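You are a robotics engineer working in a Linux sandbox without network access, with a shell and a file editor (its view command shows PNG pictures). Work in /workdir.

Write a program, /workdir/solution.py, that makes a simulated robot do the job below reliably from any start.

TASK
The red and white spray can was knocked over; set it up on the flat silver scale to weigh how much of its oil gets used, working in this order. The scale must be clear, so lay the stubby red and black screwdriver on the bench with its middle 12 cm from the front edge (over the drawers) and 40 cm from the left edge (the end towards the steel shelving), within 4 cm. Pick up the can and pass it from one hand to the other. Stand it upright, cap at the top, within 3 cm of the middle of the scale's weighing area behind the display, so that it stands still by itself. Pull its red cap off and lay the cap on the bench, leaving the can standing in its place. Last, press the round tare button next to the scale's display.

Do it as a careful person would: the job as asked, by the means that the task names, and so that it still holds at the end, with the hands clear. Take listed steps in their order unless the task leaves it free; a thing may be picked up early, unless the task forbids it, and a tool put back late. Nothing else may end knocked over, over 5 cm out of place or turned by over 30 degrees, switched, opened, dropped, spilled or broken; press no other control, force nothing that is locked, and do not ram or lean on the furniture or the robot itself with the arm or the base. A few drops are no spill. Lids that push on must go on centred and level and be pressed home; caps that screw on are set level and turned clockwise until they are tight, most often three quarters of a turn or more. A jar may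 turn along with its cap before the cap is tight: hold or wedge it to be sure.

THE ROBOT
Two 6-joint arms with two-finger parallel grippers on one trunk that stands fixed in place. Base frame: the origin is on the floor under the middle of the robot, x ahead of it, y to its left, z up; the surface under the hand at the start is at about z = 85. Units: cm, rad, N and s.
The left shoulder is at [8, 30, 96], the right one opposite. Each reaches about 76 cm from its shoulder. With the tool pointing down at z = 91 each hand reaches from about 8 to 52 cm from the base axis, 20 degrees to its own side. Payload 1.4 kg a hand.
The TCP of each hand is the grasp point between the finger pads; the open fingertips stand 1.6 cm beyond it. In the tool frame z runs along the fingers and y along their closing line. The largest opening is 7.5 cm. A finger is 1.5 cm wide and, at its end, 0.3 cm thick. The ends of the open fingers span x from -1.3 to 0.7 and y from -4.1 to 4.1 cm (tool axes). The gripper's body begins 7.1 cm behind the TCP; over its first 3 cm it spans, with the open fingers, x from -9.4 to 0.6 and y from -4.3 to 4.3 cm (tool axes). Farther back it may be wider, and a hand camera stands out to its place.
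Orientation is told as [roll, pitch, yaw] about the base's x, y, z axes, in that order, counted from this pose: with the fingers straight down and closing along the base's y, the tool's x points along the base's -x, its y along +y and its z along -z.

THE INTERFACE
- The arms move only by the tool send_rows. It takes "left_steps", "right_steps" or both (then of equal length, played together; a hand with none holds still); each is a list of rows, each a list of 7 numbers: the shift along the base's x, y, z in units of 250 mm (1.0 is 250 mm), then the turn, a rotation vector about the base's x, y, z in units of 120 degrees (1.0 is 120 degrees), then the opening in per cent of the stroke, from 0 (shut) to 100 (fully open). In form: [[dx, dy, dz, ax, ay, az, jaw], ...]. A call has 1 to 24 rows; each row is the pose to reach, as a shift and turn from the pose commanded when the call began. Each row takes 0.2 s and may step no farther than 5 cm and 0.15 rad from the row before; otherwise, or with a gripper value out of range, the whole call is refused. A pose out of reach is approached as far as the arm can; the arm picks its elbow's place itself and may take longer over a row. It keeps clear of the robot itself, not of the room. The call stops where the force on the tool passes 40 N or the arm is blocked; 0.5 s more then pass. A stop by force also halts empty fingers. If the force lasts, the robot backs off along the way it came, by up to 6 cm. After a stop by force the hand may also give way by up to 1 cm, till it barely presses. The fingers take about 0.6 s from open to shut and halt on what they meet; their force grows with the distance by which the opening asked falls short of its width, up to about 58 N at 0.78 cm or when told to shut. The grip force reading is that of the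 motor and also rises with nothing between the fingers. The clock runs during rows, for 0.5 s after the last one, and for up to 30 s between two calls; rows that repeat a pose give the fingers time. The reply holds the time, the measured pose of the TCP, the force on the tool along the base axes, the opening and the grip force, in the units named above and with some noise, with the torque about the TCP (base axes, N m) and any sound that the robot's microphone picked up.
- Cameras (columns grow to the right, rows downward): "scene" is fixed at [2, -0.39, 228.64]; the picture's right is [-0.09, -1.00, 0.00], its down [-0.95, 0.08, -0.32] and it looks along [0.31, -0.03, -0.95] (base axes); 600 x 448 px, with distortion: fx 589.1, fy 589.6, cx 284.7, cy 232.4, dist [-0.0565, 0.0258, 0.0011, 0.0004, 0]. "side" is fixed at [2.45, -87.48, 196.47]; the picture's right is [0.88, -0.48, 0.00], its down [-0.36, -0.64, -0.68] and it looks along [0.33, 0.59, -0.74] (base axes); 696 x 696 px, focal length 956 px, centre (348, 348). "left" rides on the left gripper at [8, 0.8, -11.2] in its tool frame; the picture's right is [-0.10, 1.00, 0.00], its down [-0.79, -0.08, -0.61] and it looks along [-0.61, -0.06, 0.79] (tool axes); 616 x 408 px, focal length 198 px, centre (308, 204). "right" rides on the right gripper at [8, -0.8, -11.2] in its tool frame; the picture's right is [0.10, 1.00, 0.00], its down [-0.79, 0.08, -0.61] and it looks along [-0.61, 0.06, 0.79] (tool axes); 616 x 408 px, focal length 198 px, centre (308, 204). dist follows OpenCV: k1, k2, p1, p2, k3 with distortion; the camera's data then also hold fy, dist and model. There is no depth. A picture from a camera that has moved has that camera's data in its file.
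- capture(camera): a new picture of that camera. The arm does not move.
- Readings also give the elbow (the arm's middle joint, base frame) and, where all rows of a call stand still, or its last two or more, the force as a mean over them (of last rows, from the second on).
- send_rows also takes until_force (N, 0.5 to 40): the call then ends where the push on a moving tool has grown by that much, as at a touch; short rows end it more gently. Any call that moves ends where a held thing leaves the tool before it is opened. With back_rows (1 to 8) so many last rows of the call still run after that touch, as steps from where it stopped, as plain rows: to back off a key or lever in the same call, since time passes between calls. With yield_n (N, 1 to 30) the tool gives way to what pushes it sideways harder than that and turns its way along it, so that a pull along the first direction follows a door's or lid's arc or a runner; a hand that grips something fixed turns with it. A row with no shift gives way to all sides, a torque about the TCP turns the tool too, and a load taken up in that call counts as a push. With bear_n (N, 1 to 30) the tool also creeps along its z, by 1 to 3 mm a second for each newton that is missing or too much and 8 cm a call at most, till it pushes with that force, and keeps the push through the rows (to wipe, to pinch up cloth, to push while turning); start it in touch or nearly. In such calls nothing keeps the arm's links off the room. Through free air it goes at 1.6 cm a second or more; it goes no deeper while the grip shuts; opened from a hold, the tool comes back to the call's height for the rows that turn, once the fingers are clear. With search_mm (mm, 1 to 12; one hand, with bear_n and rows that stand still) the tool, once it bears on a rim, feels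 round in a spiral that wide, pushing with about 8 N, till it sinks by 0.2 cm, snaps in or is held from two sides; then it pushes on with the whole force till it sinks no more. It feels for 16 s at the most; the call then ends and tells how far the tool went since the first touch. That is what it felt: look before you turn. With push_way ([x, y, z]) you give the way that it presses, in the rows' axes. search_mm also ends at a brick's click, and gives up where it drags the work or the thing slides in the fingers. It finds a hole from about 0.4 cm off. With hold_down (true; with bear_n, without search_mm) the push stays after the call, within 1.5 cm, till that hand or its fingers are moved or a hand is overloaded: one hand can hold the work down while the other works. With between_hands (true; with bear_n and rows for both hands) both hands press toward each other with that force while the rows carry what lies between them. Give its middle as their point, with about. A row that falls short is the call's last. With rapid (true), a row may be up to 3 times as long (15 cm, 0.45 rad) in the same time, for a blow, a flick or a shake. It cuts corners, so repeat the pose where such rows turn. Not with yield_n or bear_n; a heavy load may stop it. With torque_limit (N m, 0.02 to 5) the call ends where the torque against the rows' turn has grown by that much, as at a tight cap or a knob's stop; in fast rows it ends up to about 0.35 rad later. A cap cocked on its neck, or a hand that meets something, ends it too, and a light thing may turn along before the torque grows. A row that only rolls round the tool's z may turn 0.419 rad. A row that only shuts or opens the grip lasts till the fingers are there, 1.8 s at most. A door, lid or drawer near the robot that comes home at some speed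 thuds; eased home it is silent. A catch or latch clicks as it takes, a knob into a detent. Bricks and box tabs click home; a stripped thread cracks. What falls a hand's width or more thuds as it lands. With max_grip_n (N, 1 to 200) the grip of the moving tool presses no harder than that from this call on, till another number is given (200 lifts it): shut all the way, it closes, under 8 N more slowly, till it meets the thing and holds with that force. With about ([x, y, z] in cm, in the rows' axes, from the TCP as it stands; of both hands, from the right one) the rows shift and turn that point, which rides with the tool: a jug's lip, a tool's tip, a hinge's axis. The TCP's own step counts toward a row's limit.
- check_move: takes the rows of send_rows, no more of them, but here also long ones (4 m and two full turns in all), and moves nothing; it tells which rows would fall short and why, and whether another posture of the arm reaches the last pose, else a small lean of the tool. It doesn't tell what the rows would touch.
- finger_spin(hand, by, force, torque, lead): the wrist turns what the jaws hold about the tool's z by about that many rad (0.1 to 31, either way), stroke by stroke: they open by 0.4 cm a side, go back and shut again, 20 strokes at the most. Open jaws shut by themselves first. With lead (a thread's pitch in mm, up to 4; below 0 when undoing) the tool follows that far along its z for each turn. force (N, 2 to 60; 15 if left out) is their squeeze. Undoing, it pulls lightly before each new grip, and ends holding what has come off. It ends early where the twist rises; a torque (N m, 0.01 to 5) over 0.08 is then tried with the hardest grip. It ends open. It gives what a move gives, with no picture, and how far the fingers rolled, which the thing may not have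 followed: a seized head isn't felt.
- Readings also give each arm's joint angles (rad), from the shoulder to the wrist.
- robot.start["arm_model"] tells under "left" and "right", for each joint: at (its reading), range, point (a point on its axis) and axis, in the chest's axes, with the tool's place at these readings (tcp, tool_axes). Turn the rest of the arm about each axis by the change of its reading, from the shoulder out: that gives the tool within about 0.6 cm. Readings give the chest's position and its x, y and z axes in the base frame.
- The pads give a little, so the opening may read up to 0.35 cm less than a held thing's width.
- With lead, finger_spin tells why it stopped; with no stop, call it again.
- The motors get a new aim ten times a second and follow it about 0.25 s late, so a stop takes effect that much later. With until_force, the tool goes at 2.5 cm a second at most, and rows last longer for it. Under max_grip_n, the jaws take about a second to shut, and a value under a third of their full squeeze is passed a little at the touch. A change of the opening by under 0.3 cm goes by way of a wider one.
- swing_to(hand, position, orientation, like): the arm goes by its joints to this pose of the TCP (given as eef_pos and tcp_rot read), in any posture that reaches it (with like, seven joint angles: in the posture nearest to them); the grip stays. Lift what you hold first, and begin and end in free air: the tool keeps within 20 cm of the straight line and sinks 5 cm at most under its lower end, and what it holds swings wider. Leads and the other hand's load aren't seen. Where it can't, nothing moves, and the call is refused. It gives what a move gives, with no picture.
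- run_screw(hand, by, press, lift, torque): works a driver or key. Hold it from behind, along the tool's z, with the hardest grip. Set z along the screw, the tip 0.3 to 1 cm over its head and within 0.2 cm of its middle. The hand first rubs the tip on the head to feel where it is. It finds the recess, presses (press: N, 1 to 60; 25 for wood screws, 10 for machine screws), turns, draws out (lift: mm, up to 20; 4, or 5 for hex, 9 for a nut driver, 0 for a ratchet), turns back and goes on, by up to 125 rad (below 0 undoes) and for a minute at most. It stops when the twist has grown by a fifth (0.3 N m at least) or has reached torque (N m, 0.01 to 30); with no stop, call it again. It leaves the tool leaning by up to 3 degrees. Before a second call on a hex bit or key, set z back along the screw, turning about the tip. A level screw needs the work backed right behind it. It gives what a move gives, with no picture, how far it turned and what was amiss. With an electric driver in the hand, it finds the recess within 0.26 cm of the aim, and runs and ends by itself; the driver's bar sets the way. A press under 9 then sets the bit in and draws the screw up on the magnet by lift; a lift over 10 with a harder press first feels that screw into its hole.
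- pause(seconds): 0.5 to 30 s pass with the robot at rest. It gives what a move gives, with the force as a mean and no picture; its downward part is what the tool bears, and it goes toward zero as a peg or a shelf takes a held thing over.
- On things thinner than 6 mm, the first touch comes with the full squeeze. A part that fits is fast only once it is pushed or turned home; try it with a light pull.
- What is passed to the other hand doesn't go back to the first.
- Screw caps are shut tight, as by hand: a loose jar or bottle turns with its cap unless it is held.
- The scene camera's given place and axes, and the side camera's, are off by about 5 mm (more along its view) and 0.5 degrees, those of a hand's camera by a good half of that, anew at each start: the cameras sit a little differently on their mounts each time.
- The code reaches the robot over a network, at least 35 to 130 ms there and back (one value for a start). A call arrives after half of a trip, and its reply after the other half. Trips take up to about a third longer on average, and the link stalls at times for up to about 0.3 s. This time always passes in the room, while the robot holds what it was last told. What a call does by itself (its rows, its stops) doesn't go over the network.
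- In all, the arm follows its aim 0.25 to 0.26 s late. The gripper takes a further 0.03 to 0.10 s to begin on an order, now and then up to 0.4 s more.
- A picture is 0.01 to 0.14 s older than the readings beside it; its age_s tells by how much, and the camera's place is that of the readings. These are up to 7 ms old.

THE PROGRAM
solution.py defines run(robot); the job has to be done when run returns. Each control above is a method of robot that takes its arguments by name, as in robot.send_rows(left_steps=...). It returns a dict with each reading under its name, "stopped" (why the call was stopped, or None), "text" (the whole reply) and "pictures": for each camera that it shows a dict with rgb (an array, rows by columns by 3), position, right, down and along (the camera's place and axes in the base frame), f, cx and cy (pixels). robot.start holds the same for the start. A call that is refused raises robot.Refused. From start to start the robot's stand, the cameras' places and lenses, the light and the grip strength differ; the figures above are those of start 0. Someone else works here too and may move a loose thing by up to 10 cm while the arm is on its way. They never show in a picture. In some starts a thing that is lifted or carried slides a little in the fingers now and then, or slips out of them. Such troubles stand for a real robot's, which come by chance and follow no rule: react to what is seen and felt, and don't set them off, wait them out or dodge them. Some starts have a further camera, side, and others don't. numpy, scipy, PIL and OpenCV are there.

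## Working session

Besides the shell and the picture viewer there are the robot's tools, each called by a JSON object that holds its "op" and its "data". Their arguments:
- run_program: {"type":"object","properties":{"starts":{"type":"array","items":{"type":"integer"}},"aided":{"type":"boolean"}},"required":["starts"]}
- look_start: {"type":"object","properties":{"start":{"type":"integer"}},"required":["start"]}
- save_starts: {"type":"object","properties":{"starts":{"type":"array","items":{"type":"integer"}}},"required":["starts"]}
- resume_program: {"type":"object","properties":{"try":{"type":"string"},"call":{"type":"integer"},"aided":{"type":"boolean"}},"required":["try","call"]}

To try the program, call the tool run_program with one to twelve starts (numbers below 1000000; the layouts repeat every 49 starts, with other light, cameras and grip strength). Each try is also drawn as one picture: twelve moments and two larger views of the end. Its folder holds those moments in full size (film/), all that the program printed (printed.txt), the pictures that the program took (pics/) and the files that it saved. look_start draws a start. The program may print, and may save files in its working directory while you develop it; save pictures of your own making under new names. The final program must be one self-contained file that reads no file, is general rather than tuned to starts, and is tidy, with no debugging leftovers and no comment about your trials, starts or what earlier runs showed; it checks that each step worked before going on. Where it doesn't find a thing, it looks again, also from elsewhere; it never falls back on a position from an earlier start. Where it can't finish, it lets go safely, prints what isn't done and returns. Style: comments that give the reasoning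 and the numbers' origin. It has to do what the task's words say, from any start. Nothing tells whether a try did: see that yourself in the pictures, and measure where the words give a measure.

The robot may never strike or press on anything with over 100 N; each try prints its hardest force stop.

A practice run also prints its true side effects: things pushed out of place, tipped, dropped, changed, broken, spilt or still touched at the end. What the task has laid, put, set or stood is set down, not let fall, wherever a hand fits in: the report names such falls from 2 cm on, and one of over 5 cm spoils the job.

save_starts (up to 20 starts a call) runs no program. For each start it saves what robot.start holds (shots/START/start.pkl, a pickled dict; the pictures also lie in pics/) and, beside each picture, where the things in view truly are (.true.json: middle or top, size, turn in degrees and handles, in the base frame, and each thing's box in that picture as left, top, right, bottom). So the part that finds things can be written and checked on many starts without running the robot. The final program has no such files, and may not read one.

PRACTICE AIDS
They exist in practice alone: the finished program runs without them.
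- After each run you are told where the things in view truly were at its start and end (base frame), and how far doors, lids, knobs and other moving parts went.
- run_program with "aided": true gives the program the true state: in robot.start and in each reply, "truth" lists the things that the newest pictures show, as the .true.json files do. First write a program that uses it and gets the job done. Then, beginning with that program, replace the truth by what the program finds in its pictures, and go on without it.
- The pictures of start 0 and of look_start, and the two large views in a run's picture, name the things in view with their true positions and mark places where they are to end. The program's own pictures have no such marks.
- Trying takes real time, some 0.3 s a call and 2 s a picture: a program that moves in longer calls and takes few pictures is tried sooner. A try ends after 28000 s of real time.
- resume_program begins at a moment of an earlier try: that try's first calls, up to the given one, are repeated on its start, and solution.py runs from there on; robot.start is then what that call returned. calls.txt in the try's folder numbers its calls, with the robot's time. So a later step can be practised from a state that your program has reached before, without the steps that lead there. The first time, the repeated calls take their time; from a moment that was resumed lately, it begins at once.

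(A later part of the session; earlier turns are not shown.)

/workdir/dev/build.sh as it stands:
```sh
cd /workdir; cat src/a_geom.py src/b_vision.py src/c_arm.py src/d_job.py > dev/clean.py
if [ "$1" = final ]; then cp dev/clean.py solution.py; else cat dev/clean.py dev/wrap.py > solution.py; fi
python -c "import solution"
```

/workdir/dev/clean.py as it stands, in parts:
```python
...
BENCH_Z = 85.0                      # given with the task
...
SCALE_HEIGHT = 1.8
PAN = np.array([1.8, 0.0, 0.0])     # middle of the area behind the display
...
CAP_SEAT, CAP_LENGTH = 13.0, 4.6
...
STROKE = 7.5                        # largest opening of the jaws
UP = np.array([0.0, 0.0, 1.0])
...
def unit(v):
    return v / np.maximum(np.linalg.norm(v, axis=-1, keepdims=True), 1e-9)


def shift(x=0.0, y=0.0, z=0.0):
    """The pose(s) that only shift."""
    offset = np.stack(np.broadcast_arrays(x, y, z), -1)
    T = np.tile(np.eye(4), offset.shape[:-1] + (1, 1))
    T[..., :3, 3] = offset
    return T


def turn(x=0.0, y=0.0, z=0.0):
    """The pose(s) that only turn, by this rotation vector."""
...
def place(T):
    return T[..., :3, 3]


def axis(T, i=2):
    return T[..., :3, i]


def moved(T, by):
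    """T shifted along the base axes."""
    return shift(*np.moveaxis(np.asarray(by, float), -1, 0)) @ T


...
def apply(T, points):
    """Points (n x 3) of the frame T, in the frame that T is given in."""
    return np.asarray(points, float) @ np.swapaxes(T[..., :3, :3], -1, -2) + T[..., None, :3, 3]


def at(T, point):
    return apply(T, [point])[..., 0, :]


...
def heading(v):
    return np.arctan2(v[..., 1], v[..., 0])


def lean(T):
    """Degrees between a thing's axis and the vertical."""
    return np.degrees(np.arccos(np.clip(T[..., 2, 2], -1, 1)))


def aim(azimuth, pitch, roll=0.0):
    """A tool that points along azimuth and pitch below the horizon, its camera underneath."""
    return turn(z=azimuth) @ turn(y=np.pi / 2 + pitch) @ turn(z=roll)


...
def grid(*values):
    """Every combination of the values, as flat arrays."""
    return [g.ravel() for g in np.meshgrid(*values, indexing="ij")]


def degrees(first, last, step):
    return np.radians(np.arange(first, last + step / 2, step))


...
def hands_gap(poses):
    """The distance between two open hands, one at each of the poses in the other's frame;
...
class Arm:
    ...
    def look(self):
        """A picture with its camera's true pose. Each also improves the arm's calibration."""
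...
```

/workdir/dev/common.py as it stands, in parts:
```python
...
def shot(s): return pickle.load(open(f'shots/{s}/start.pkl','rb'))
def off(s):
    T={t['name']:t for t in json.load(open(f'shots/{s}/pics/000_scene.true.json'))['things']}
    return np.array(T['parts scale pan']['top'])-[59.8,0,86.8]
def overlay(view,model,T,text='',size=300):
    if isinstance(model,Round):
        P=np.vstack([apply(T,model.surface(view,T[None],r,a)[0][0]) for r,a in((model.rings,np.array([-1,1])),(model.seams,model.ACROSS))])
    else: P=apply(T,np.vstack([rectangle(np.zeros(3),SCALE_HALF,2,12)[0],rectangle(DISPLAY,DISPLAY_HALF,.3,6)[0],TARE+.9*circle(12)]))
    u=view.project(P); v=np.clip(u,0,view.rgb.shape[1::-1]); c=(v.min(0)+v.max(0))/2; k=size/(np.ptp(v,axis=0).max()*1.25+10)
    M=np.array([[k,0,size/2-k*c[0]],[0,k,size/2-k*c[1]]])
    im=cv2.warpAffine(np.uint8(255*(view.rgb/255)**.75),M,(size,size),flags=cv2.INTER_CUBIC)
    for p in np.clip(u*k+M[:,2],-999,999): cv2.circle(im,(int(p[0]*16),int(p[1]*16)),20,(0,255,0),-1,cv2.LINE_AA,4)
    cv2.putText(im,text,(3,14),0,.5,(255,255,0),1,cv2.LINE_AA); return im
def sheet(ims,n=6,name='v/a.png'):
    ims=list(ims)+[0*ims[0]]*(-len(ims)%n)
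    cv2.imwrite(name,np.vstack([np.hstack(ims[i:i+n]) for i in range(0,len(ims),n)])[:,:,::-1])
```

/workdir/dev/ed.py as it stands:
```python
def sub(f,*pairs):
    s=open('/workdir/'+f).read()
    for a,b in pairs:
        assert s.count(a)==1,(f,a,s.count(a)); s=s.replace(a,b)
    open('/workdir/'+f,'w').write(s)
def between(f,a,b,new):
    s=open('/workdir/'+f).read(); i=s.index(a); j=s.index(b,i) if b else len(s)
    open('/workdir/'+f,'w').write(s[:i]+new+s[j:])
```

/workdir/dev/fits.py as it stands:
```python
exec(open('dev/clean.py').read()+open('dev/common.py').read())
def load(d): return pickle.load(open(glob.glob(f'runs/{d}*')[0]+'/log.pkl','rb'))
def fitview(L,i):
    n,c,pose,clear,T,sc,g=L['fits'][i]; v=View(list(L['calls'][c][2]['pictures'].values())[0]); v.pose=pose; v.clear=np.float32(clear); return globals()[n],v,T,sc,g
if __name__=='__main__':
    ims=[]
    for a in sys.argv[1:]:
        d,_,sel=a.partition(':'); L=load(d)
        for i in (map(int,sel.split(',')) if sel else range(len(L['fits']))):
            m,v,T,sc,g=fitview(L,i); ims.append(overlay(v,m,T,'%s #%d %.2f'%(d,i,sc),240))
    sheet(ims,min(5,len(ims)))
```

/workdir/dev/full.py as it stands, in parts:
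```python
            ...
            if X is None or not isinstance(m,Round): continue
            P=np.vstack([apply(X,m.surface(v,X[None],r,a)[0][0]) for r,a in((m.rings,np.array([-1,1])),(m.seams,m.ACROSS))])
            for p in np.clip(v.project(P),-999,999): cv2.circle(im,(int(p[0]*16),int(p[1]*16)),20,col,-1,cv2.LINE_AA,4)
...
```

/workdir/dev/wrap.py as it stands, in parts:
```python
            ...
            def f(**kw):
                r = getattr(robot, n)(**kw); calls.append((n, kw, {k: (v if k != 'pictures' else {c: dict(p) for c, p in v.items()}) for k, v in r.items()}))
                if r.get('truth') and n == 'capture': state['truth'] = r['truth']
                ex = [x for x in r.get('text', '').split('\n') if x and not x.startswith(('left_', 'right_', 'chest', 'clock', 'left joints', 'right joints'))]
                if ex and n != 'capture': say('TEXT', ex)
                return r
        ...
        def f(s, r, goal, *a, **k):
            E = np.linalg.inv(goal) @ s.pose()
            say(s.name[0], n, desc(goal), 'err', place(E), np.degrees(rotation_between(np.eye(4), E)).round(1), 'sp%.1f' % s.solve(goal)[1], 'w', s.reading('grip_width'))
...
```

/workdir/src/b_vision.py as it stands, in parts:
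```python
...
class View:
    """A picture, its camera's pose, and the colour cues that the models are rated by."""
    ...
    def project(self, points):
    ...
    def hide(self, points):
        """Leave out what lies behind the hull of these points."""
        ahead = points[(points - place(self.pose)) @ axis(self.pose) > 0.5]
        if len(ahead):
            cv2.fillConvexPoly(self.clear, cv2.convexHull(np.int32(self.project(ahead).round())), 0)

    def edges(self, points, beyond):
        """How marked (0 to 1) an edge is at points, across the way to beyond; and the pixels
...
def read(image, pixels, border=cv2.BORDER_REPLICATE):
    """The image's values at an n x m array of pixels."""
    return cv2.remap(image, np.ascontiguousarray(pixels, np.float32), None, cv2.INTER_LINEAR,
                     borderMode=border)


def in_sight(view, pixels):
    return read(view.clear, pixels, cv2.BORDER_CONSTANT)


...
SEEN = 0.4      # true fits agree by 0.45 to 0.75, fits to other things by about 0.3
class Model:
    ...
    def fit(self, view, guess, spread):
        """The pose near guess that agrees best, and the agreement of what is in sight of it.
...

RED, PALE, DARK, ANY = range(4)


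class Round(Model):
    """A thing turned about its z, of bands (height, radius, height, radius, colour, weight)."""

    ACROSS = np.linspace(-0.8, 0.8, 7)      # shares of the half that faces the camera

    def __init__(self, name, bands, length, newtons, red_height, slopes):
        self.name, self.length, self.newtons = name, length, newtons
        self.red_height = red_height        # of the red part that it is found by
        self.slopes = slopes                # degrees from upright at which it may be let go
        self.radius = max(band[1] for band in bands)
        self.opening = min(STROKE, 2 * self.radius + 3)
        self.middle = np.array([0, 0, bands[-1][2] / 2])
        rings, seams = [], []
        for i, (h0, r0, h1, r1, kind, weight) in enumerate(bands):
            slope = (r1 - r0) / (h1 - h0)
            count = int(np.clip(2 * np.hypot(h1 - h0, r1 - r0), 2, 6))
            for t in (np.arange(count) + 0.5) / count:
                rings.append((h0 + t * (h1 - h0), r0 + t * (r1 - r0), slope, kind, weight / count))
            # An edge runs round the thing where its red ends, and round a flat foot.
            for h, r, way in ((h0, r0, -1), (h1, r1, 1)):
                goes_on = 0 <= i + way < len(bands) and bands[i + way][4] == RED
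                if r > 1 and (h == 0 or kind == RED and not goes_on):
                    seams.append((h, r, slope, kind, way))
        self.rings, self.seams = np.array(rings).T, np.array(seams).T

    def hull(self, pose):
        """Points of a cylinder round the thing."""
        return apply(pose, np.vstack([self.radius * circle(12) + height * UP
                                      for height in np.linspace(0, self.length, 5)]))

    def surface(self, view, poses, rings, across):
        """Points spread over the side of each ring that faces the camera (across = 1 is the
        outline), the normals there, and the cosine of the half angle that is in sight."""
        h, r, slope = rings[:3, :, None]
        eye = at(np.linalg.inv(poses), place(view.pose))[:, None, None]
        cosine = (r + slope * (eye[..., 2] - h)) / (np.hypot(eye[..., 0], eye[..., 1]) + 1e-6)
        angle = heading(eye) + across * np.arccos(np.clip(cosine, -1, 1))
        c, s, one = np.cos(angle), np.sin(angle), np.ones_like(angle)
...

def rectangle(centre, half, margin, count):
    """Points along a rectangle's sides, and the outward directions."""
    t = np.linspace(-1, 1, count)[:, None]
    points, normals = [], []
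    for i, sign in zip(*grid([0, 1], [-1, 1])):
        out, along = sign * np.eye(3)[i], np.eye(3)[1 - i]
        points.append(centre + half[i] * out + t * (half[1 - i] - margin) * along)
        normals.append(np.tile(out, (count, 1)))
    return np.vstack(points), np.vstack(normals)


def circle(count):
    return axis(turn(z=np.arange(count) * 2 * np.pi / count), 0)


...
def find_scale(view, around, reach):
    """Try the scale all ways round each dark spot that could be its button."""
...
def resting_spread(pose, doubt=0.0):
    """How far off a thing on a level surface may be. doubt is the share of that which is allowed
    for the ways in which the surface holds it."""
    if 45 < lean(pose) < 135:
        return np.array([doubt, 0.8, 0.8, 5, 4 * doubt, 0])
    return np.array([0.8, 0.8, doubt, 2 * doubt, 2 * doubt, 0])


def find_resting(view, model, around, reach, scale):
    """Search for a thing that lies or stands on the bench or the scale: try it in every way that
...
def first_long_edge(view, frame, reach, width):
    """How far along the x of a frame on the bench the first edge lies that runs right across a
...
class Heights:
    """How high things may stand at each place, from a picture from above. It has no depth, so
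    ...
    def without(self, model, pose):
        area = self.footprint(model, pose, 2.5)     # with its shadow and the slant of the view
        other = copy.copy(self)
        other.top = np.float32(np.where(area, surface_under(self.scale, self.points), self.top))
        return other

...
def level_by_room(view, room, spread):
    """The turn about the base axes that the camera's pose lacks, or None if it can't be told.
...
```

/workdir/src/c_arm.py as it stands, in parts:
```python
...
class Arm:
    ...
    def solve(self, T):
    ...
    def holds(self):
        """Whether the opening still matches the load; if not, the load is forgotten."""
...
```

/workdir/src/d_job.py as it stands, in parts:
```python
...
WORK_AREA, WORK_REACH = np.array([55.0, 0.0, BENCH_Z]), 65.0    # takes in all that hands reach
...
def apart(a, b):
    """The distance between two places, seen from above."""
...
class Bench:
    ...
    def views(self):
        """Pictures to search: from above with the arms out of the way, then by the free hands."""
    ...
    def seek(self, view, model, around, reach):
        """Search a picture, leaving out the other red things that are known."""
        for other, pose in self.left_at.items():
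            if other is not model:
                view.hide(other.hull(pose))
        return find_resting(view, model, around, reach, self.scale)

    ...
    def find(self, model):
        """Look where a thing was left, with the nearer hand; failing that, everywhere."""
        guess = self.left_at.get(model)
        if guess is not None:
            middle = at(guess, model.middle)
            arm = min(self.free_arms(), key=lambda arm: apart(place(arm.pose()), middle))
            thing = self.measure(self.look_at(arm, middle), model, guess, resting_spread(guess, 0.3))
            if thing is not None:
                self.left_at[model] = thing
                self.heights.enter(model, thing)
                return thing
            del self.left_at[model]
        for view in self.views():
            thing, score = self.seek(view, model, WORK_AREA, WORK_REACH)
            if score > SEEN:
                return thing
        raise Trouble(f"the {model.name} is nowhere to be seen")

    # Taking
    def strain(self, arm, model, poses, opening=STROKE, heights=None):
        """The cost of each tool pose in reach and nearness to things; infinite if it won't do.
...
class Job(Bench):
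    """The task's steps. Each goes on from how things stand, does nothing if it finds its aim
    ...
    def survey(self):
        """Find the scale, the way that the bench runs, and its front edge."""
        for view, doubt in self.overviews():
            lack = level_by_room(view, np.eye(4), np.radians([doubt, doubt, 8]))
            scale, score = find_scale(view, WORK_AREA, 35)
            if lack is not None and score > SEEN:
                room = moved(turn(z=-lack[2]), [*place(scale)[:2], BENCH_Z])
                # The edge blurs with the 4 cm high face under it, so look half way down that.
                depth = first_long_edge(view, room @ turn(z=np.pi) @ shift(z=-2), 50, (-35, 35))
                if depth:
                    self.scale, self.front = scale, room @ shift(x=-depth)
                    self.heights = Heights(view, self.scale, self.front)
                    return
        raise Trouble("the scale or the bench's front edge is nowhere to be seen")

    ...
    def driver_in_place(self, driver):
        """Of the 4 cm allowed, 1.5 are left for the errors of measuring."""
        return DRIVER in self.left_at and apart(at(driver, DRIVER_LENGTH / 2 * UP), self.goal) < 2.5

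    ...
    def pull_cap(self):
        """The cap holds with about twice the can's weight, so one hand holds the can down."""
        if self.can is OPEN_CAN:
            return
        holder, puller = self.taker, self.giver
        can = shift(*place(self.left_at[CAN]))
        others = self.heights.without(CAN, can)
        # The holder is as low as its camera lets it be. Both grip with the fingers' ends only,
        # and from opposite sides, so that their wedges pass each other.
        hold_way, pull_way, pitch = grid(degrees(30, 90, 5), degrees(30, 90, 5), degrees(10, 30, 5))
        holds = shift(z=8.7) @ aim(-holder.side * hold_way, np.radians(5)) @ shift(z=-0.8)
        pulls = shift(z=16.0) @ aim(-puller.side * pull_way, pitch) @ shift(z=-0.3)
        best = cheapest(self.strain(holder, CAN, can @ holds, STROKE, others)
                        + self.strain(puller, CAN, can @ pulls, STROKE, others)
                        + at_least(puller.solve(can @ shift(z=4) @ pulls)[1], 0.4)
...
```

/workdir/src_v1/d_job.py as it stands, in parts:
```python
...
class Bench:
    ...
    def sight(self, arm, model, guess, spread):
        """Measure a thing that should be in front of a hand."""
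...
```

View /workdir/v/a.png

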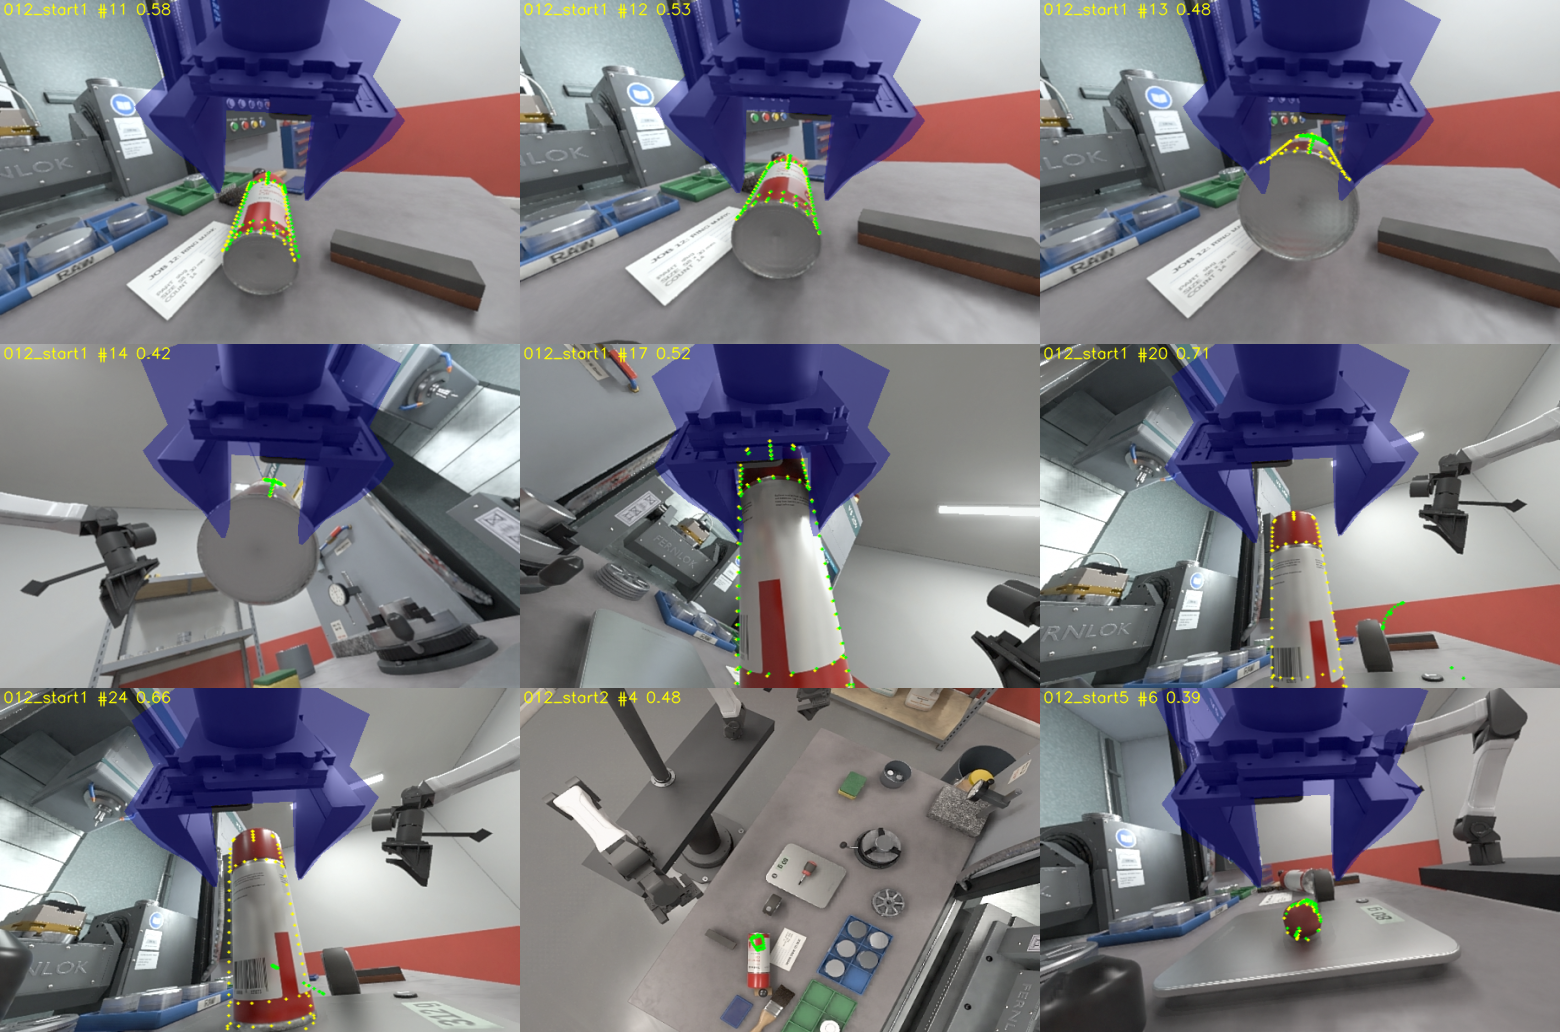

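```bash
cd /workdir; cp dev/clean.py dev/old.py; python - <<'EOF'
exec(open('/workdir/dev/ed.py').read())
between('src/b_vision.py','RED, PALE, DARK, ANY = range(4)','def rectangle(','''RED, PALE, DARK, ANY = range(4)


class Round(Model):
    """A thing turned about its z. Its profile is a list of bands, each given by the height and
    radius at which it ends, its colour, and how much that colour counts."""

    ACROSS = np.linspace(-0.8, 0.8, 5)      # shares of the part of a ring that faces the camera

    def __init__(self, name, profile, newtons, red_height, slopes):
        self.name, self.newtons = name, newtons
        self.red_height = red_height        # of the red part that it is found by
        self.slopes = slopes                # degrees from upright at which it may be let go
        self.waist, self.radius = max(profile, key=lambda band: band[1])[:2]
        self.length = profile[-1][0]
        self.middle = self.length / 2 * UP
        self.opening = min(STROKE, 2 * self.radius + 3)

        corners = np.array([(0, 0)] + [band[:2] for band in profile])
        runs = np.diff(corners, axis=0) + [1e-4, 0]
        kinds = [band[2] for band in profile]
        self.bands = np.c_[corners[:-1], unit(runs)].T
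        # A spot's angle round the axis is a mix of the angles at which the bands turn out of
        # sight. Along a band the outline keeps that band's angle, and round a corner of the
        # profile it passes to the next one's.
        own = np.eye(len(profile))
        faces, seams, outline = [], [], []
        for i, (_, _, kind, weight) in enumerate(profile):
            count = int(np.clip(1.5 * np.linalg.norm(runs[i]), 2, 6 if runs[i, 0] > 0.1 else 2))
            for t in (np.arange(count) + 0.5) / count:
                ring = corners[i] + t * runs[i]
                faces += [(*ring, *unit(runs[i]), kind, weight / count, *share * own[i])
                          for share in self.ACROSS if weight]
                outline += [(*ring, *side * runs[i] / count, kind, *side * own[i], *0 * own[i])
                            for side in (1, -1) if runs[i, 0] > 0.1]
            if i and np.cross(unit(runs[i]), unit(runs[i - 1])) > 0.3 and corners[i, 1] > 1:
                change = own[i] - own[i - 1]
                outline += [(*corners[i], 0, 0, max(kind, kinds[i - 1]),
                             *side * (own[i - 1] + t * change), *change / 5)
                            for t, side in zip(*grid(np.arange(0.1, 1, 0.2), [1, -1]))]
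            for j, way in ((i - 1, -1), (i + 1, 1)):    # an edge runs round where the red ends
                if kind == RED and 0 <= j < len(kinds) and kinds[j] != RED:
                    seams += [(*corners[max(i, j)], *unit(runs[i]), way, *share * own[i])
                              for share in self.ACROSS]
        self.faces, self.seams, self.outline = (
            np.float32(spots).reshape(-1, columns + len(own)).T
            for spots, columns in ((faces, 6), (seams, 5), (outline, 5 + len(own))))

    def hull(self, pose):
        """Points of a cylinder round the thing."""
        return apply(pose, np.vstack([self.radius * circle(12) + height * UP
                                      for height in np.linspace(0, self.length, 5)]))

    def probe(self, view, poses):
        eye = at(np.linalg.inv(poses), place(view.pose))
        poses = poses @ turn(z=heading(eye))        # now the camera lies in the xz plane
        out, up = np.hypot(eye[:, :1], eye[:, 1:2]) + 1e-6, eye[:, 2:]
        eye = np.stack([out, 0 * out, up], -1)
        h, r, dh, dr = self.bands
        limits = np.float32(np.arccos(np.clip((r + dr / dh * (up - h)) / out, -1, 1)))

        def vectors(angle, along, outward, around=0):
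            c, s = np.cos(angle), np.sin(angle)
            return np.stack([outward * c - around * s, outward * s + around * c, along + 0 * c], -1)

        def spots(h, r, angle):
            """Points, and directions to the camera, which are 0 where the waist hides them."""
            points = vectors(angle, h, r)
            rays = eye - points
            t = (self.waist - h) / (rays[..., 2] + 1e-9)
            hidden = (t > 0) & (np.linalg.norm((points + t[..., None] * rays)[..., :2], axis=-1)
                                < self.radius - 0.05)
            return points, unit(rays) * ~hidden[..., None]

        def match(pixels, kinds):
            return read(view.kinds, pixels)[:, np.arange(len(kinds)), kinds.astype(int)]

        def shares(weights):
            return weights / (weights.sum(1, keepdims=True) + 0.2)

        # Each part has agreements, weights and pixels. Spots count by how large they look.
        h, r, dh, dr, kind, weight = self.faces[:6]
        angle = limits @ self.faces[6:]
        points, rays = spots(h, r, angle)
        pixels = view.project(apply(poses, points))
        facing = np.maximum(0, (rays * vectors(angle, -dr, dh)).sum(-1))
        parts = [(match(pixels, kind), shares(weight * np.sqrt(facing)), pixels)]

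        h, r, dh, dr, kind = self.outline[:5]
        angle, change = (limits @ mix for mix in np.split(self.outline[5:], 2))
        points, rays = spots(h, r, angle)
        normals = np.cross(vectors(angle, dh, dr, r * change), rays)
        size = shares(np.linalg.norm(normals, axis=-1) * (abs(np.sin(angle)) > 0.01)
                      * np.where(kind == RED, 2, 1))        # red stands out against all
        beyond = apply(poses, points + 0.6 * unit(normals))
        marked, inside = view.edges(apply(poses, points), beyond)
        parts.append((marked * (0.3 + 0.7 * match(inside, kind)), 1.5 * size, inside))
        pixels = view.project(beyond)       # the red must not go on outside
        parts.append((0.6 - 0.6 * read(view.kinds, pixels)[..., RED], 0.5 * size, pixels))

        if self.seams.size:
            h, r, dh, dr, way = self.seams[:5]
            angle = limits @ self.seams[5:]
            points, rays = spots(h, r, angle)
            marked, inside = view.edges(apply(poses, points), apply(
                poses, points + 0.1 * vectors(angle, way * dh, way * dr)))
            facing = np.maximum(0, (rays * vectors(angle, -dr, dh)).sum(-1))
            parts.append((marked * read(view.kinds, inside)[..., RED], 0.35 * shares(facing), inside))

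        agree, weight, pixels = (np.concatenate(column, 1) for column in zip(*parts))
        return agree, weight / (weight.sum(1, keepdims=True) + 1e-9) * in_sight(view, pixels)


# Profiles measured in close pictures. The lower half of the can's label is red in front and
# mostly white behind, so its colour is left open, like that of bare metal.
BODY_PROFILE = [(0.0, 3.3, ANY, 0), (0.5, 3.24, ANY, 0), (1.67, 3.22, RED, 0.7),
                (6.2, 3.22, ANY, 0), (13.0, 3.22, PALE, 0.7)]
CAP_PROFILE = [(3.95, 3.1, RED, 1.0), (4.55, 2.8, RED, 0.2), (4.6, 0.0, RED, 0.5)]
NOZZLE_PROFILE = [(14.2, 1.6, ANY, 0), (14.2, 0.6, ANY, 0), (16.2, 0.6, ANY, 0)]
DRIVER_PROFILE = [(0.0, 0.3, RED, 0), (0.5, 1.25, RED, 0.4), (0.92, 1.73, RED, 0.4),
                  (2.4, 1.7, DARK, 0.6), (4.07, 1.35, DARK, 0.5), (4.07, 1.15, DARK, 0),
                  (5.15, 1.1, RED, 0.6), (5.15, 0.3, RED, 0.2), (9.5, 0.3, ANY, 0)]
# The weights are what the scale shows.
CAN = Round("can", BODY_PROFILE + [(CAP_SEAT + h, *rest) for h, *rest in CAP_PROFILE],
            newtons=3.1, red_height=15.3, slopes=[-90, 90])
OPEN_CAN = Round("can", BODY_PROFILE + NOZZLE_PROFILE,
                 newtons=3.0, red_height=1.1, slopes=[-90, 90])
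CAP = Round("cap", [(0.0, 3.22, RED, 0.3)] + CAP_PROFILE,
            newtons=0.1, red_height=2.3, slopes=range(-180, 180, 5))
DRIVER = Round("screwdriver", DRIVER_PROFILE,
               newtons=0.8, red_height=4.6, slopes=[-102, -98, -94, -90, 90, 94, 98, 102])


''')
s=open('dev/common.py').read()
s=s.replace("""        P=np.vstack([apply(T,model.surface(view,T[None],r,a)[0][0]) for r,a in((model.rings,np.array([-1,1])),(model.seams,model.ACROSS))])
""","""        P=outline_of(view,model,T)
""")+'''
def outline_of(view,model,T):
    got=[]; e=view.edges; view.edges=lambda p,b:(got.append(p[0]),e(p,b))[1]
    w=model.probe(view,T[None])[1][0]; del view.edges
    nf=model.faces.shape[1]; no=len(got[0])
    return np.vstack(got)[np.r_[w[nf:nf+no],w[nf+2*no:]]>1e-4]
'''
open('dev/common.py','w').write(s)
sub('dev/full.py',("np.vstack([apply(X,m.surface(v,X[None],r,a)[0][0]) for r,a in((m.rings,np.array([-1,1])),(m.seams,m.ACROSS))])","outline_of(v,m,X)"))
EOF
sh dev/build.sh; cat > dev/t8.py <<'EOF'
exec(open('dev/fits.py').read().split("if __name__")[0])
ims=[]
for a in sys.argv[1:]:
    d,_,sel=a.partition(':'); L=load(d)
    for i in (map(int,sel.split(',')) if sel else range(len(L['fits']))):
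        m,v,T,sc,g=fitview(L,i)
        if not isinstance(m,Round): continue
        g=T if g is None else g
        t=time.time(); X,s=m.fit(v,g,(.5,.5,.5,3,3,0) if v.rgb.shape[0]==408 else resting_spread(g)); t=time.time()-t
        key = {'can': ('penetrating oil can', 8.1), 'cap': ('lid', 2.3), 'screwdriver': ('stubby screwdriver', 4.75)}[m.name]
        tr=[x for x in L['calls'][L['fits'][i][1]][2].get('truth',[]) if x['name']==key[0]]
        c=tr[0]['centre'] if tr else np.nan
        print(d,i,m.name[:3],'%.2f>%.2f'%(sc,s),'old',(at(T,key[1]*UP)-c).round(1),'new',(at(X,key[1]*UP)-c).round(1),'az%.0f>%.0f lean%.0f>%.0f'%(np.degrees(heading(axis(T))),np.degrees(heading(axis(X))),lean(T),lean(X)),'%.1fs'%t)
        ims.append(overlay(v,m,X,'%s #%d %.2f'%(d,i,s),220))
sheet(ims,min(7,len(ims)))
EOF
grep -c FIT runs/010_start0/trace.txt; grep -E 'FIT.*(cap|can)' runs/010_start0/trace.txt | tail -6 | cut -c1-60; python dev/t8.py 012_start1:4,5,6,7,9,10,11,12,13,14,15,17,20,22 012_start5:4,5,6 012_start3:5,6
```

```text
26
 83  FIT#19 can 0.66 [59.7  0.2 86.8] az57 p-90 moved [-0.04
 86  FIT#20 can 0.63 [59.5 -0.  86.8] az70 p-90 moved [-0.12
 92  FIT#21 can 0.70 [59.7  0.4 86.6] az126 p-90 moved [-0.0
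 95  FIT#22 can 0.70 [59.7  0.4 86.7] az112 p-90 moved [ 0.0
117  FIT#23 cap 0.82 [ 39.5 -24.2  88.8] az-32 p-77 moved [ 
125  FIT#24 cap 0.79 [ 38.9 -24.1  85.3] az1 p-88 moved [-0.
012_start1 4 scr 0.58>0.57 old [-0.1 -0.1  0.1] new [-0.1 -0.1  0.1] az-91>-91 lean90>90 0.2s
012_start1 5 scr 0.62>0.62 old [ 0.1 -0.2 -0.3] new [ 0.3 -0.2 -0.5] az-94>-92 lean91>94 0.2s
012_start1 6 scr 0.52>0.54 old [ 0.5  0.  -0.2] new [ 0.6 -0.7 -0.3] az-82>-86 lean93>95 0.1s
012_start1 7 scr 0.55>0.55 old [-0.   0.6 -0.1] new [ 0.3  0.4 -0.5] az5>4 lean91>93 0.1s
012_start1 9 can 0.71>0.72 old [0.  0.2 0. ] new [0.  0.4 0. ] az-60>-60 lean90>90 0.2s
012_start1 10 can 0.71>0.71 old [ 0.5 -0.9 -0.4] new [ 0.3 -0.7 -0.3] az-60>-61 lean89>88 0.2s
012_start1 11 can 0.58>0.64 old [ 0.2 -1.2 -0.3] new [-0.1 -0.7 -0.1] az-60>-60 lean89>89 0.2s
012_start1 12 can 0.53>0.62 old [ 0.1 -1.3 -0.2] new [-0.1 -0.9 -0.2] az-61>-61 lean89>89 0.2s
012_start1 13 can 0.48>0.54 old [ 0.1 -1.   0.3] new [-0.2 -0.6 -0.2] az-60>-61 lean94>94 0.2s
012_start1 14 can 0.42>0.46 old [0.7 1.4 3.3] new [-0.7 -0.   0.4] az49>48 lean42>42 0.2s
012_start1 15 can 0.72>0.66 old [-0.9  0.8  0.2] new [-0.1 -0.1  0.6] az48>54 lean39>41 0.2s
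012_start1 17 can 0.52>0.56 old [-0.8  0.4  0.5] new [-0.8  0.4  0.5] az44>44 lean38>38 0.2s
012_start1 20 can 0.71>0.66 old [-11.5  -4.8  -4.7] new [-0.6  0.9  0.3] az84>-92 lean89>1 0.2s
012_start1 22 can 0.66>0.69 old [-0.2  0.1 -0.1] new [-0.   0.  -0.2] az-56>-78 lean0>1 0.2s
012_start5 4 scr 0.55>0.56 old [-0.  -0.1  0.1] new [ 0.  -0.1  0.1] az-93>-92 lean90>90 0.1s
012_start5 5 scr 0.63>0.63 old [-0.1 -0.1 -0.3] new [ 0.1 -0.2 -0.5] az-94>-93 lean91>94 0.1s
012_start5 6 scr 0.39>0.55 old [-0.4 -0.5 -0.3] new [ 0.4 -0.1 -0.2] az-97>-88 lean92>92 0.1s
012_start3 5 scr 0.62>0.60 old [-0.3  0.1  0.1] new [-0.  -0.2 -0.3] az-94>-93 lean91>93 0.1s
012_start3 6 scr 0.39>0.43 old [0.2 6.7 0.3] new [ 0.2 -0.  -0.3] az93>-93 lean89>92 0.1s<string>:410: DeprecationWarning: Arrays of 2-dimensional vectors are deprecated. Use arrays of 3-dimensional vectors instead. (deprecated in NumPy 2.0)
```

View /workdir/v/a.png

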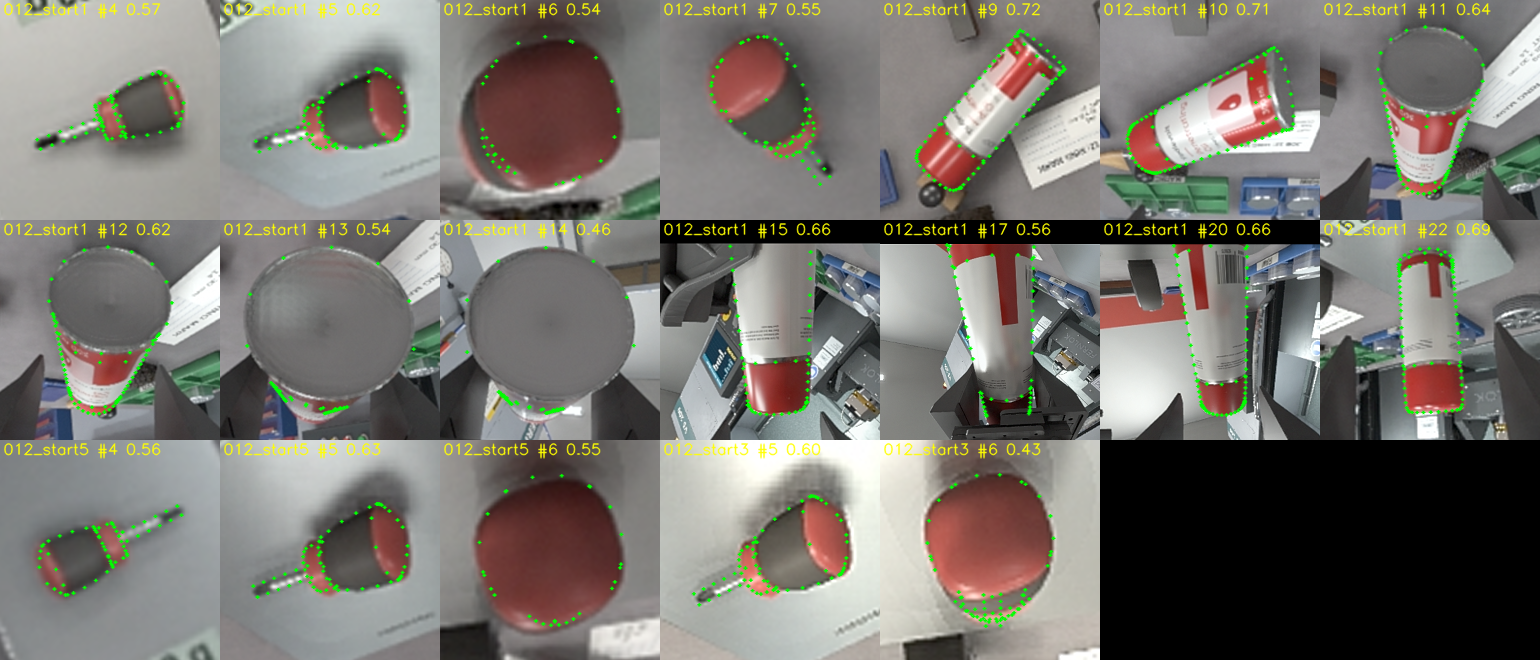

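```bash
cd /workdir; python - <<'EOF'
exec(open('/workdir/dev/ed.py').read())
sub('src/b_vision.py',
("if i and np.cross(unit(runs[i]), unit(runs[i - 1])) > 0.3 and corners[i, 1] > 1:","if corners[i, 1] > 1 and heading(runs[i - 1]) - heading(runs[i]) > 0.3:"),
("*change / 5)","*change / 8)"),("np.arange(0.1, 1, 0.2)","np.arange(0.5, 8) / 8"),
("weight * np.sqrt(facing)","weight * facing"),
("(0.92, 1.73, RED, 0.4)","(0.92, 1.7, RED, 0.4)"),("(2.4, 1.7, DARK","(2.4, 1.66, DARK"))
EOF
sh dev/build.sh; cat > dev/t9.py <<'EOF'
exec(open('dev/fits.py').read().split("if __name__")[0])
for s in range(int(sys.argv[1]),int(sys.argv[2])):
    v=View(shot(s)['pictures']['scene']); o=off(s); t=time.time()
    lack=level_by_room(v,np.eye(4),np.radians([.3,.3,8])); sc,ss=find_scale(v,WORK_AREA,35); e=place(sc)-[58,0,86.8]-o
    room = moved(turn(z=-lack[2]), [*place(sc)[:2], BENCH_Z]); depth = first_long_edge(v, room @ turn(z=np.pi) @ shift(z=-2), 50, (-35, 35))
    out='%2d yaw%4.1f sc%.2f d%.1f'%(s,np.degrees(lack[2]),ss,(depth or 0)-25)
    for m,c,h in ((DRIVER,[57.8,0,88.4],4.75),(CAN,[59.4,-32.6,88.3],8.1)):
        v.clear[:]=1; T,a=find_resting(v,m,WORK_AREA,WORK_REACH,sc); d=apart(at(T,h*UP),c+o+e)
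        v.hide(m.hull(T)); T2,b=find_resting(v,m,WORK_AREA,WORK_REACH,sc)
        out+=' | %.2f e%.1f 2nd %.2f e%.0f'%(a,d,b,apart(at(T2,h*UP),c+o+e) if b else -1)
    print(out,'%.0fs'%(time.time()-t),flush=True)
EOF
(python dev/t9.py 0 20 > /tmp/a & python dev/t9.py 20 40 > /tmp/b; wait); cat /tmp/a /tmp/b
```

```text
 0 yaw 0.0 sc0.57 d0.4 | 0.59 e0.2 2nd 0.49 e41 | 0.72 e0.2 2nd 0.28 e38 6s
 1 yaw-0.1 sc0.66 d0.6 | 0.58 e0.1 2nd 0.46 e41 | 0.73 e0.3 2nd 0.28 e40 7s
 2 yaw-0.0 sc0.62 d1.0 | 0.54 e0.0 2nd 0.46 e41 | 0.76 e0.1 2nd 0.28 e40 7s
 3 yaw 0.1 sc0.60 d0.4 | 0.60 e0.1 2nd 0.46 e41 | 0.56 e0.3 2nd 0.27 e30 7s
 4 yaw 0.3 sc0.74 d1.2 | 0.60 e0.1 2nd 0.44 e42 | 0.74 e0.2 2nd 0.27 e41 7s
 5 yaw 0.3 sc0.58 d0.4 | 0.56 e0.1 2nd 0.48 e31 | 0.70 e0.4 2nd 0.27 e41 7s
 6 yaw-0.1 sc0.60 d0.6 | 0.55 e0.1 2nd 0.46 e40 | 0.75 e0.1 2nd 0.27 e30 7s
 7 yaw-0.3 sc0.58 d1.0 | 0.52 e0.1 2nd 0.46 e41 | 0.74 e0.2 2nd 0.26 e28 7s
 8 yaw 0.2 sc0.56 d0.8 | 0.51 e0.1 2nd 0.50 e28 | 0.63 e0.1 2nd 0.35 e123 7s
 9 yaw 0.1 sc0.65 d0.2 | 0.62 e0.1 2nd 0.48 e31 | 0.70 e0.0 2nd 0.27 e41 7s
10 yaw-0.6 sc0.59 d0.6 | 0.53 e0.1 2nd 0.46 e41 | 0.74 e0.4 2nd 0.28 e41 7s
11 yaw 0.4 sc0.58 d0.2 | 0.58 e0.1 2nd 0.46 e41 | 0.68 e0.1 2nd 0.26 e31 7s
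12 yaw-0.4 sc0.73 d1.2 | 0.57 e0.0 2nd 0.44 e42 | 0.74 e0.3 2nd 0.26 e29 7s
13 yaw-0.1 sc0.55 d1.0 | 0.52 e0.1 2nd 0.45 e41 | 0.69 e0.3 2nd 0.27 e30 7s
14 yaw-0.2 sc0.63 d0.2 | 0.59 e0.1 2nd 0.47 e31 | 0.68 e0.2 2nd 0.27 e31 6s
15 yaw-0.2 sc0.63 d0.8 | 0.60 e0.1 2nd 0.47 e31 | 0.71 e0.3 2nd 0.27 e39 7s
16 yaw-0.1 sc0.55 d0.4 | 0.55 e0.2 2nd 0.51 e41 | 0.66 e0.2 2nd 0.27 e29 7s
17 yaw 0.1 sc0.68 d0.8 | 0.61 e0.1 2nd 0.45 e26 | 0.72 e0.3 2nd 0.27 e41 7s
18 yaw 0.3 sc0.56 d0.8 | 0.59 e0.1 2nd 0.48 e39 | 0.59 e0.5 2nd 0.27 e41 7s
19 yaw 0.2 sc0.59 d0.4 | 0.56 e0.1 2nd 0.49 e40 | 0.58 e0.4 2nd 0.31 e2 10s
20 yaw-0.2 sc0.57 d0.8 | 0.55 e0.1 2nd 0.46 e41 | 0.72 e0.3 2nd 0.27 e40 7s
21 yaw 0.1 sc0.63 d0.4 | 0.57 e0.2 2nd 0.50 e40 | 0.70 e0.5 2nd 0.30 e29 7s
22 yaw 0.2 sc0.67 d1.2 | 0.53 e0.1 2nd 0.46 e41 | 0.74 e0.3 2nd 0.27 e29 7s
23 yaw 0.2 sc0.56 d0.4 | 0.58 e0.1 2nd 0.50 e41 | 0.54 e0.2 2nd 0.27 e33 7s
24 yaw-0.3 sc0.63 d0.2 | 0.62 e0.2 2nd 0.47 e41 | 0.57 e0.1 2nd 0.28 e30 7s
25 yaw 0.2 sc0.64 d1.0 | 0.53 e0.1 2nd 0.45 e30 | 0.74 e0.0 2nd 0.27 e28 8s
26 yaw 0.5 sc0.61 d0.4 | 0.64 e0.1 2nd 0.47 e41 | 0.60 e0.4 2nd 0.27 e30 7s
27 yaw-0.4 sc0.60 d0.4 | 0.60 e0.1 2nd 0.45 e41 | 0.55 e0.3 2nd 0.27 e30 6s
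28 yaw-0.2 sc0.66 d1.0 | 0.58 e0.0 2nd 0.47 e29 | 0.70 e0.2 2nd 0.26 e30 8s
29 yaw 0.0 sc0.67 d0.6 | 0.61 e0.1 2nd 0.46 e31 | 0.73 e0.0 2nd 0.28 e41 6s
30 yaw 0.1 sc0.60 d1.0 | 0.52 e0.1 2nd 0.46 e29 | 0.74 e0.1 2nd 0.38 e108 8s
31 yaw-0.1 sc0.55 d0.6 | 0.54 e0.1 2nd 0.46 e41 | 0.61 e0.2 2nd 0.27 e29 7s
32 yaw-0.3 sc0.66 d1.0 | 0.54 e0.1 2nd 0.46 e41 | 0.75 e0.2 2nd 0.28 e29 8s
33 yaw 0.1 sc0.60 d0.4 | 0.59 e0.1 2nd 0.47 e41 | 0.71 e0.2 2nd 0.27 e39 7s
34 yaw 0.2 sc0.63 d0.8 | 0.53 e0.0 2nd 0.47 e42 | 0.75 e0.1 2nd 0.27 e30 8s
35 yaw 0.1 sc0.57 d0.2 | 0.61 e0.1 2nd 0.45 e39 | 0.57 e0.3 2nd 0.27 e31 7s
36 yaw 0.6 sc0.61 d0.8 | 0.50 e0.1 2nd 0.47 e41 | 0.75 e0.3 2nd 0.34 e16 6s
37 yaw 0.6 sc0.68 d1.0 | 0.53 e0.1 2nd 0.45 e41 | 0.74 e0.3 2nd 0.27 e29 7s
38 yaw 0.2 sc0.62 d0.4 | 0.62 e0.1 2nd 0.46 e41 | 0.55 e0.2 2nd 0.27 e31 7s
39 yaw 0.5 sc0.65 d0.6 | 0.60 e0.1 2nd 0.49 e39 | 0.71 e0.3 2nd 0.28 e39 8s
```

```bash
cd /workdir; python - <<'EOF'
exec(open('/workdir/dev/ed.py').read())
sub('src/d_job.py',
("""                # The edge blurs with the 4 cm high face under it, so look half way down that.
                depth = first_long_edge(view, room @ turn(z=np.pi) @ shift(z=-2), 50, (-35, 35))
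""","""                depth = first_long_edge(view, room @ turn(z=np.pi), 50, (-35, 35))
"""),
("""        for view in self.views():
            thing, score""","""        for view in self.views():
            if model is DRIVER:     # patches of the can could pass for it, but not the reverse
                can, score = self.seek(view, CAN, WORK_AREA, WORK_REACH)
                if score > SEEN:
                    view.hide(CAN.hull(can, 0.5))
            thing, score"""),
("view.hide(other.hull(pose))","view.hide(other.hull(pose, 0.5))"),
("allowed, 1.5 are left","allowed, half are left"),("self.goal) < 2.5","self.goal) < 2"),
("can = shift(*place(self.left_at[CAN]))\n","can = shift(*place(self.left_at[CAN])[:2], BENCH_Z + SCALE_HEIGHT)\n"))
sub('src/b_vision.py',
("""    def hull(self, pose):
        \"\"\"Points of a cylinder round the thing.\"\"\"
        return apply(pose, np.vstack([self.radius * circle(12) + height * UP
                                      for height in np.linspace(0, self.length, 5)]))
""","""    def hull(self, pose, margin=0.0):
        \"\"\"Points of a cylinder round the thing.\"\"\"
        return apply(pose, np.vstack([(self.radius + margin) * circle(12) + height * UP
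                                      for height in np.linspace(-margin, self.length + margin, 5)]))
"""))
EOF
sh dev/build.sh; cat >> dev/common.py <<'EOF'
def fakejob(L):
    class R: start=L['start']
    j=Job(R); 
    sc=[f for f in L['fits'] if f[0]=='SCALE' and f[3].shape[0]!=408][-1][4]; j.scale=sc; j.front=shift(place(sc)[0]-25,place(sc)[1],85)
    j.heights=Heights(View(L['start']['pictures']['scene']),sc,j.front); j.heights.top=L['top']; j.giver,j.taker=j.arms[::-1]
    return j
EOF
cat > dev/t10.py <<'EOF'
exec(open('dev/fits.py').read().split("if __name__")[0])
for d in ('012_start1','012_start2','012_start3','012_start5'):
  self=fakejob(load(d)); holder, puller = self.taker, self.giver
  for dx in (0,1.5):
    can=shift(*at(self.scale,PAN))@shift(dx); others = self.heights.without(CAN, can)
    way=degrees(30,90,5); holds = shift(z=8.7) @ aim(-holder.side * way, np.radians(5)) @ shift(z=-0.8)
    print(d,'hold',self.strain(holder, CAN, can @ holds, STROKE, others).round(1),holder.solve(can@holds)[1].round(0))
    for p in (20,30):
        pulls = shift(z=16.0) @ aim(-puller.side * way, np.radians(p)) @ shift(z=-0.3)
        print('  pull',p,self.strain(puller, CAN, can @ pulls, STROKE, others).round(1))
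for p in (10,20,30,35): print(p,hands_gap(np.linalg.inv(holds[0])@shift(z=16.0) @ aim(degrees(100,170,10)-way[0], np.radians(p)) @ shift(z=-0.3)).round(1))
EOF
python dev/t10.py
```

```text
012_start1 hold [inf inf inf inf inf 0.3 0.3 0.4 0.5 0.7 1.2 inf inf] [ 9.  9.  9.  8.  8.  7.  6.  5.  4.  3.  2.  0. -1.]
  pull 20 [0.3 0.3 0.3 0.4 0.4 0.5 0.7 1.3 inf inf inf inf inf]
  pull 30 [0.7 0.8 0.9 1.2 2.1 inf inf inf inf inf inf inf inf]
012_start1 hold [inf inf inf inf inf 0.4 0.4 0.5 0.7 1.2 inf inf inf] [ 8.  8.  8.  7.  7.  6.  5.  4.  3.  2.  0. -1. -3.]
  pull 20 [0.4 0.4 0.4 0.5 0.6 0.8 1.4 inf inf inf inf inf inf]
  pull 30 [1.3 1.5 2.2 inf inf inf inf inf inf inf inf inf inf]
012_start2 hold [inf inf inf inf inf 0.2 0.2 0.3 0.3 0.4 0.4 0.6 1. ] [9. 9. 9. 9. 9. 9. 9. 8. 7. 6. 5. 3. 2.]
  pull 20 [0.2 0.2 0.2 0.2 0.2 0.3 0.3 0.4 0.6 1.9 inf inf inf]
  pull 30 [0.2 0.2 0.3 0.3 0.3 0.4 0.6 1.3 inf inf inf inf inf]
012_start2 hold [inf inf inf inf inf 0.3 0.3 0.3 0.4 0.4 0.6 1.  3.7] [9. 9. 9. 9. 9. 8. 7. 7. 6. 5. 3. 2. 1.]
  pull 20 [0.2 0.2 0.2 0.2 0.2 0.3 0.3 0.4 0.8 inf inf inf inf]
  pull 30 [0.3 0.3 0.3 0.3 0.4 0.6 1.  inf inf inf inf inf inf]
012_start3 hold [inf inf inf inf inf 0.3 0.3 0.3 0.3 0.4 0.5 0.7 1. ] [7. 7. 7. 7. 7. 7. 8. 8. 7. 6. 5. 4. 3.]
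  pull 20 [0.2 0.2 0.2 0.2 0.2 0.2 0.3 0.3 0.4 0.4 0.6 3.3 inf]
  pull 30 [0.2 0.2 0.2 0.2 0.2 0.3 0.3 0.4 0.5 1.  inf inf inf]
012_start3 hold [inf inf inf inf inf 0.3 0.3 0.3 0.3 0.4 0.5 0.7 1.4] [7. 7. 7. 7. 7. 8. 8. 8. 7. 6. 5. 4. 3.]
  pull 20 [0.2 0.2 0.2 0.2 0.2 0.2 0.3 0.3 0.4 0.4 0.9 inf inf]
  pull 30 [0.2 0.2 0.2 0.2 0.3 0.3 0.4 0.5 0.8 2.6 inf inf inf]
012_start5 hold [inf inf inf inf inf 0.2 0.3 0.3 0.4 0.6 0.8 1.2 2.1] [7. 7. 7. 8. 8. 8. 8. 7. 6. 5. 4. 3. 2.]
  pull 20 [0.2 0.2 0.2 0.3 0.3 0.3 0.3 0.4 0.5 1.  inf inf inf]
  pull 30 [0.4 0.4 0.4 0.5 0.5 0.7 0.9 2.  inf inf inf inf inf]
012_start5 hold [inf inf inf inf inf 0.3 0.3 0.3 0.4 0.6 0.8 1.2 2.4] [8. 8. 8. 8. 8. 8. 8. 7. 6. 5. 4. 3. 2.]
  pull 20 [0.3 0.3 0.3 0.3 0.3 0.4 0.4 0.6 0.8 2.6 inf inf inf]
  pull 30 [0.5 0.6 0.6 0.7 0.8 1.1 2.  inf inf inf inf inf inf]
10 [-0.5  0.3  0.7  0.9  0.9  0.9  0.9  1.4]
20 [-0.3  0.5  0.9  0.9  0.9  0.9  0.9  1.4]
30 [-0.2  0.6  0.9  0.9  0.9  0.8  1.1  1.5]
35 [-0.1  0.6  1.   0.9  0.9  0.8  1.2  1.6]
```

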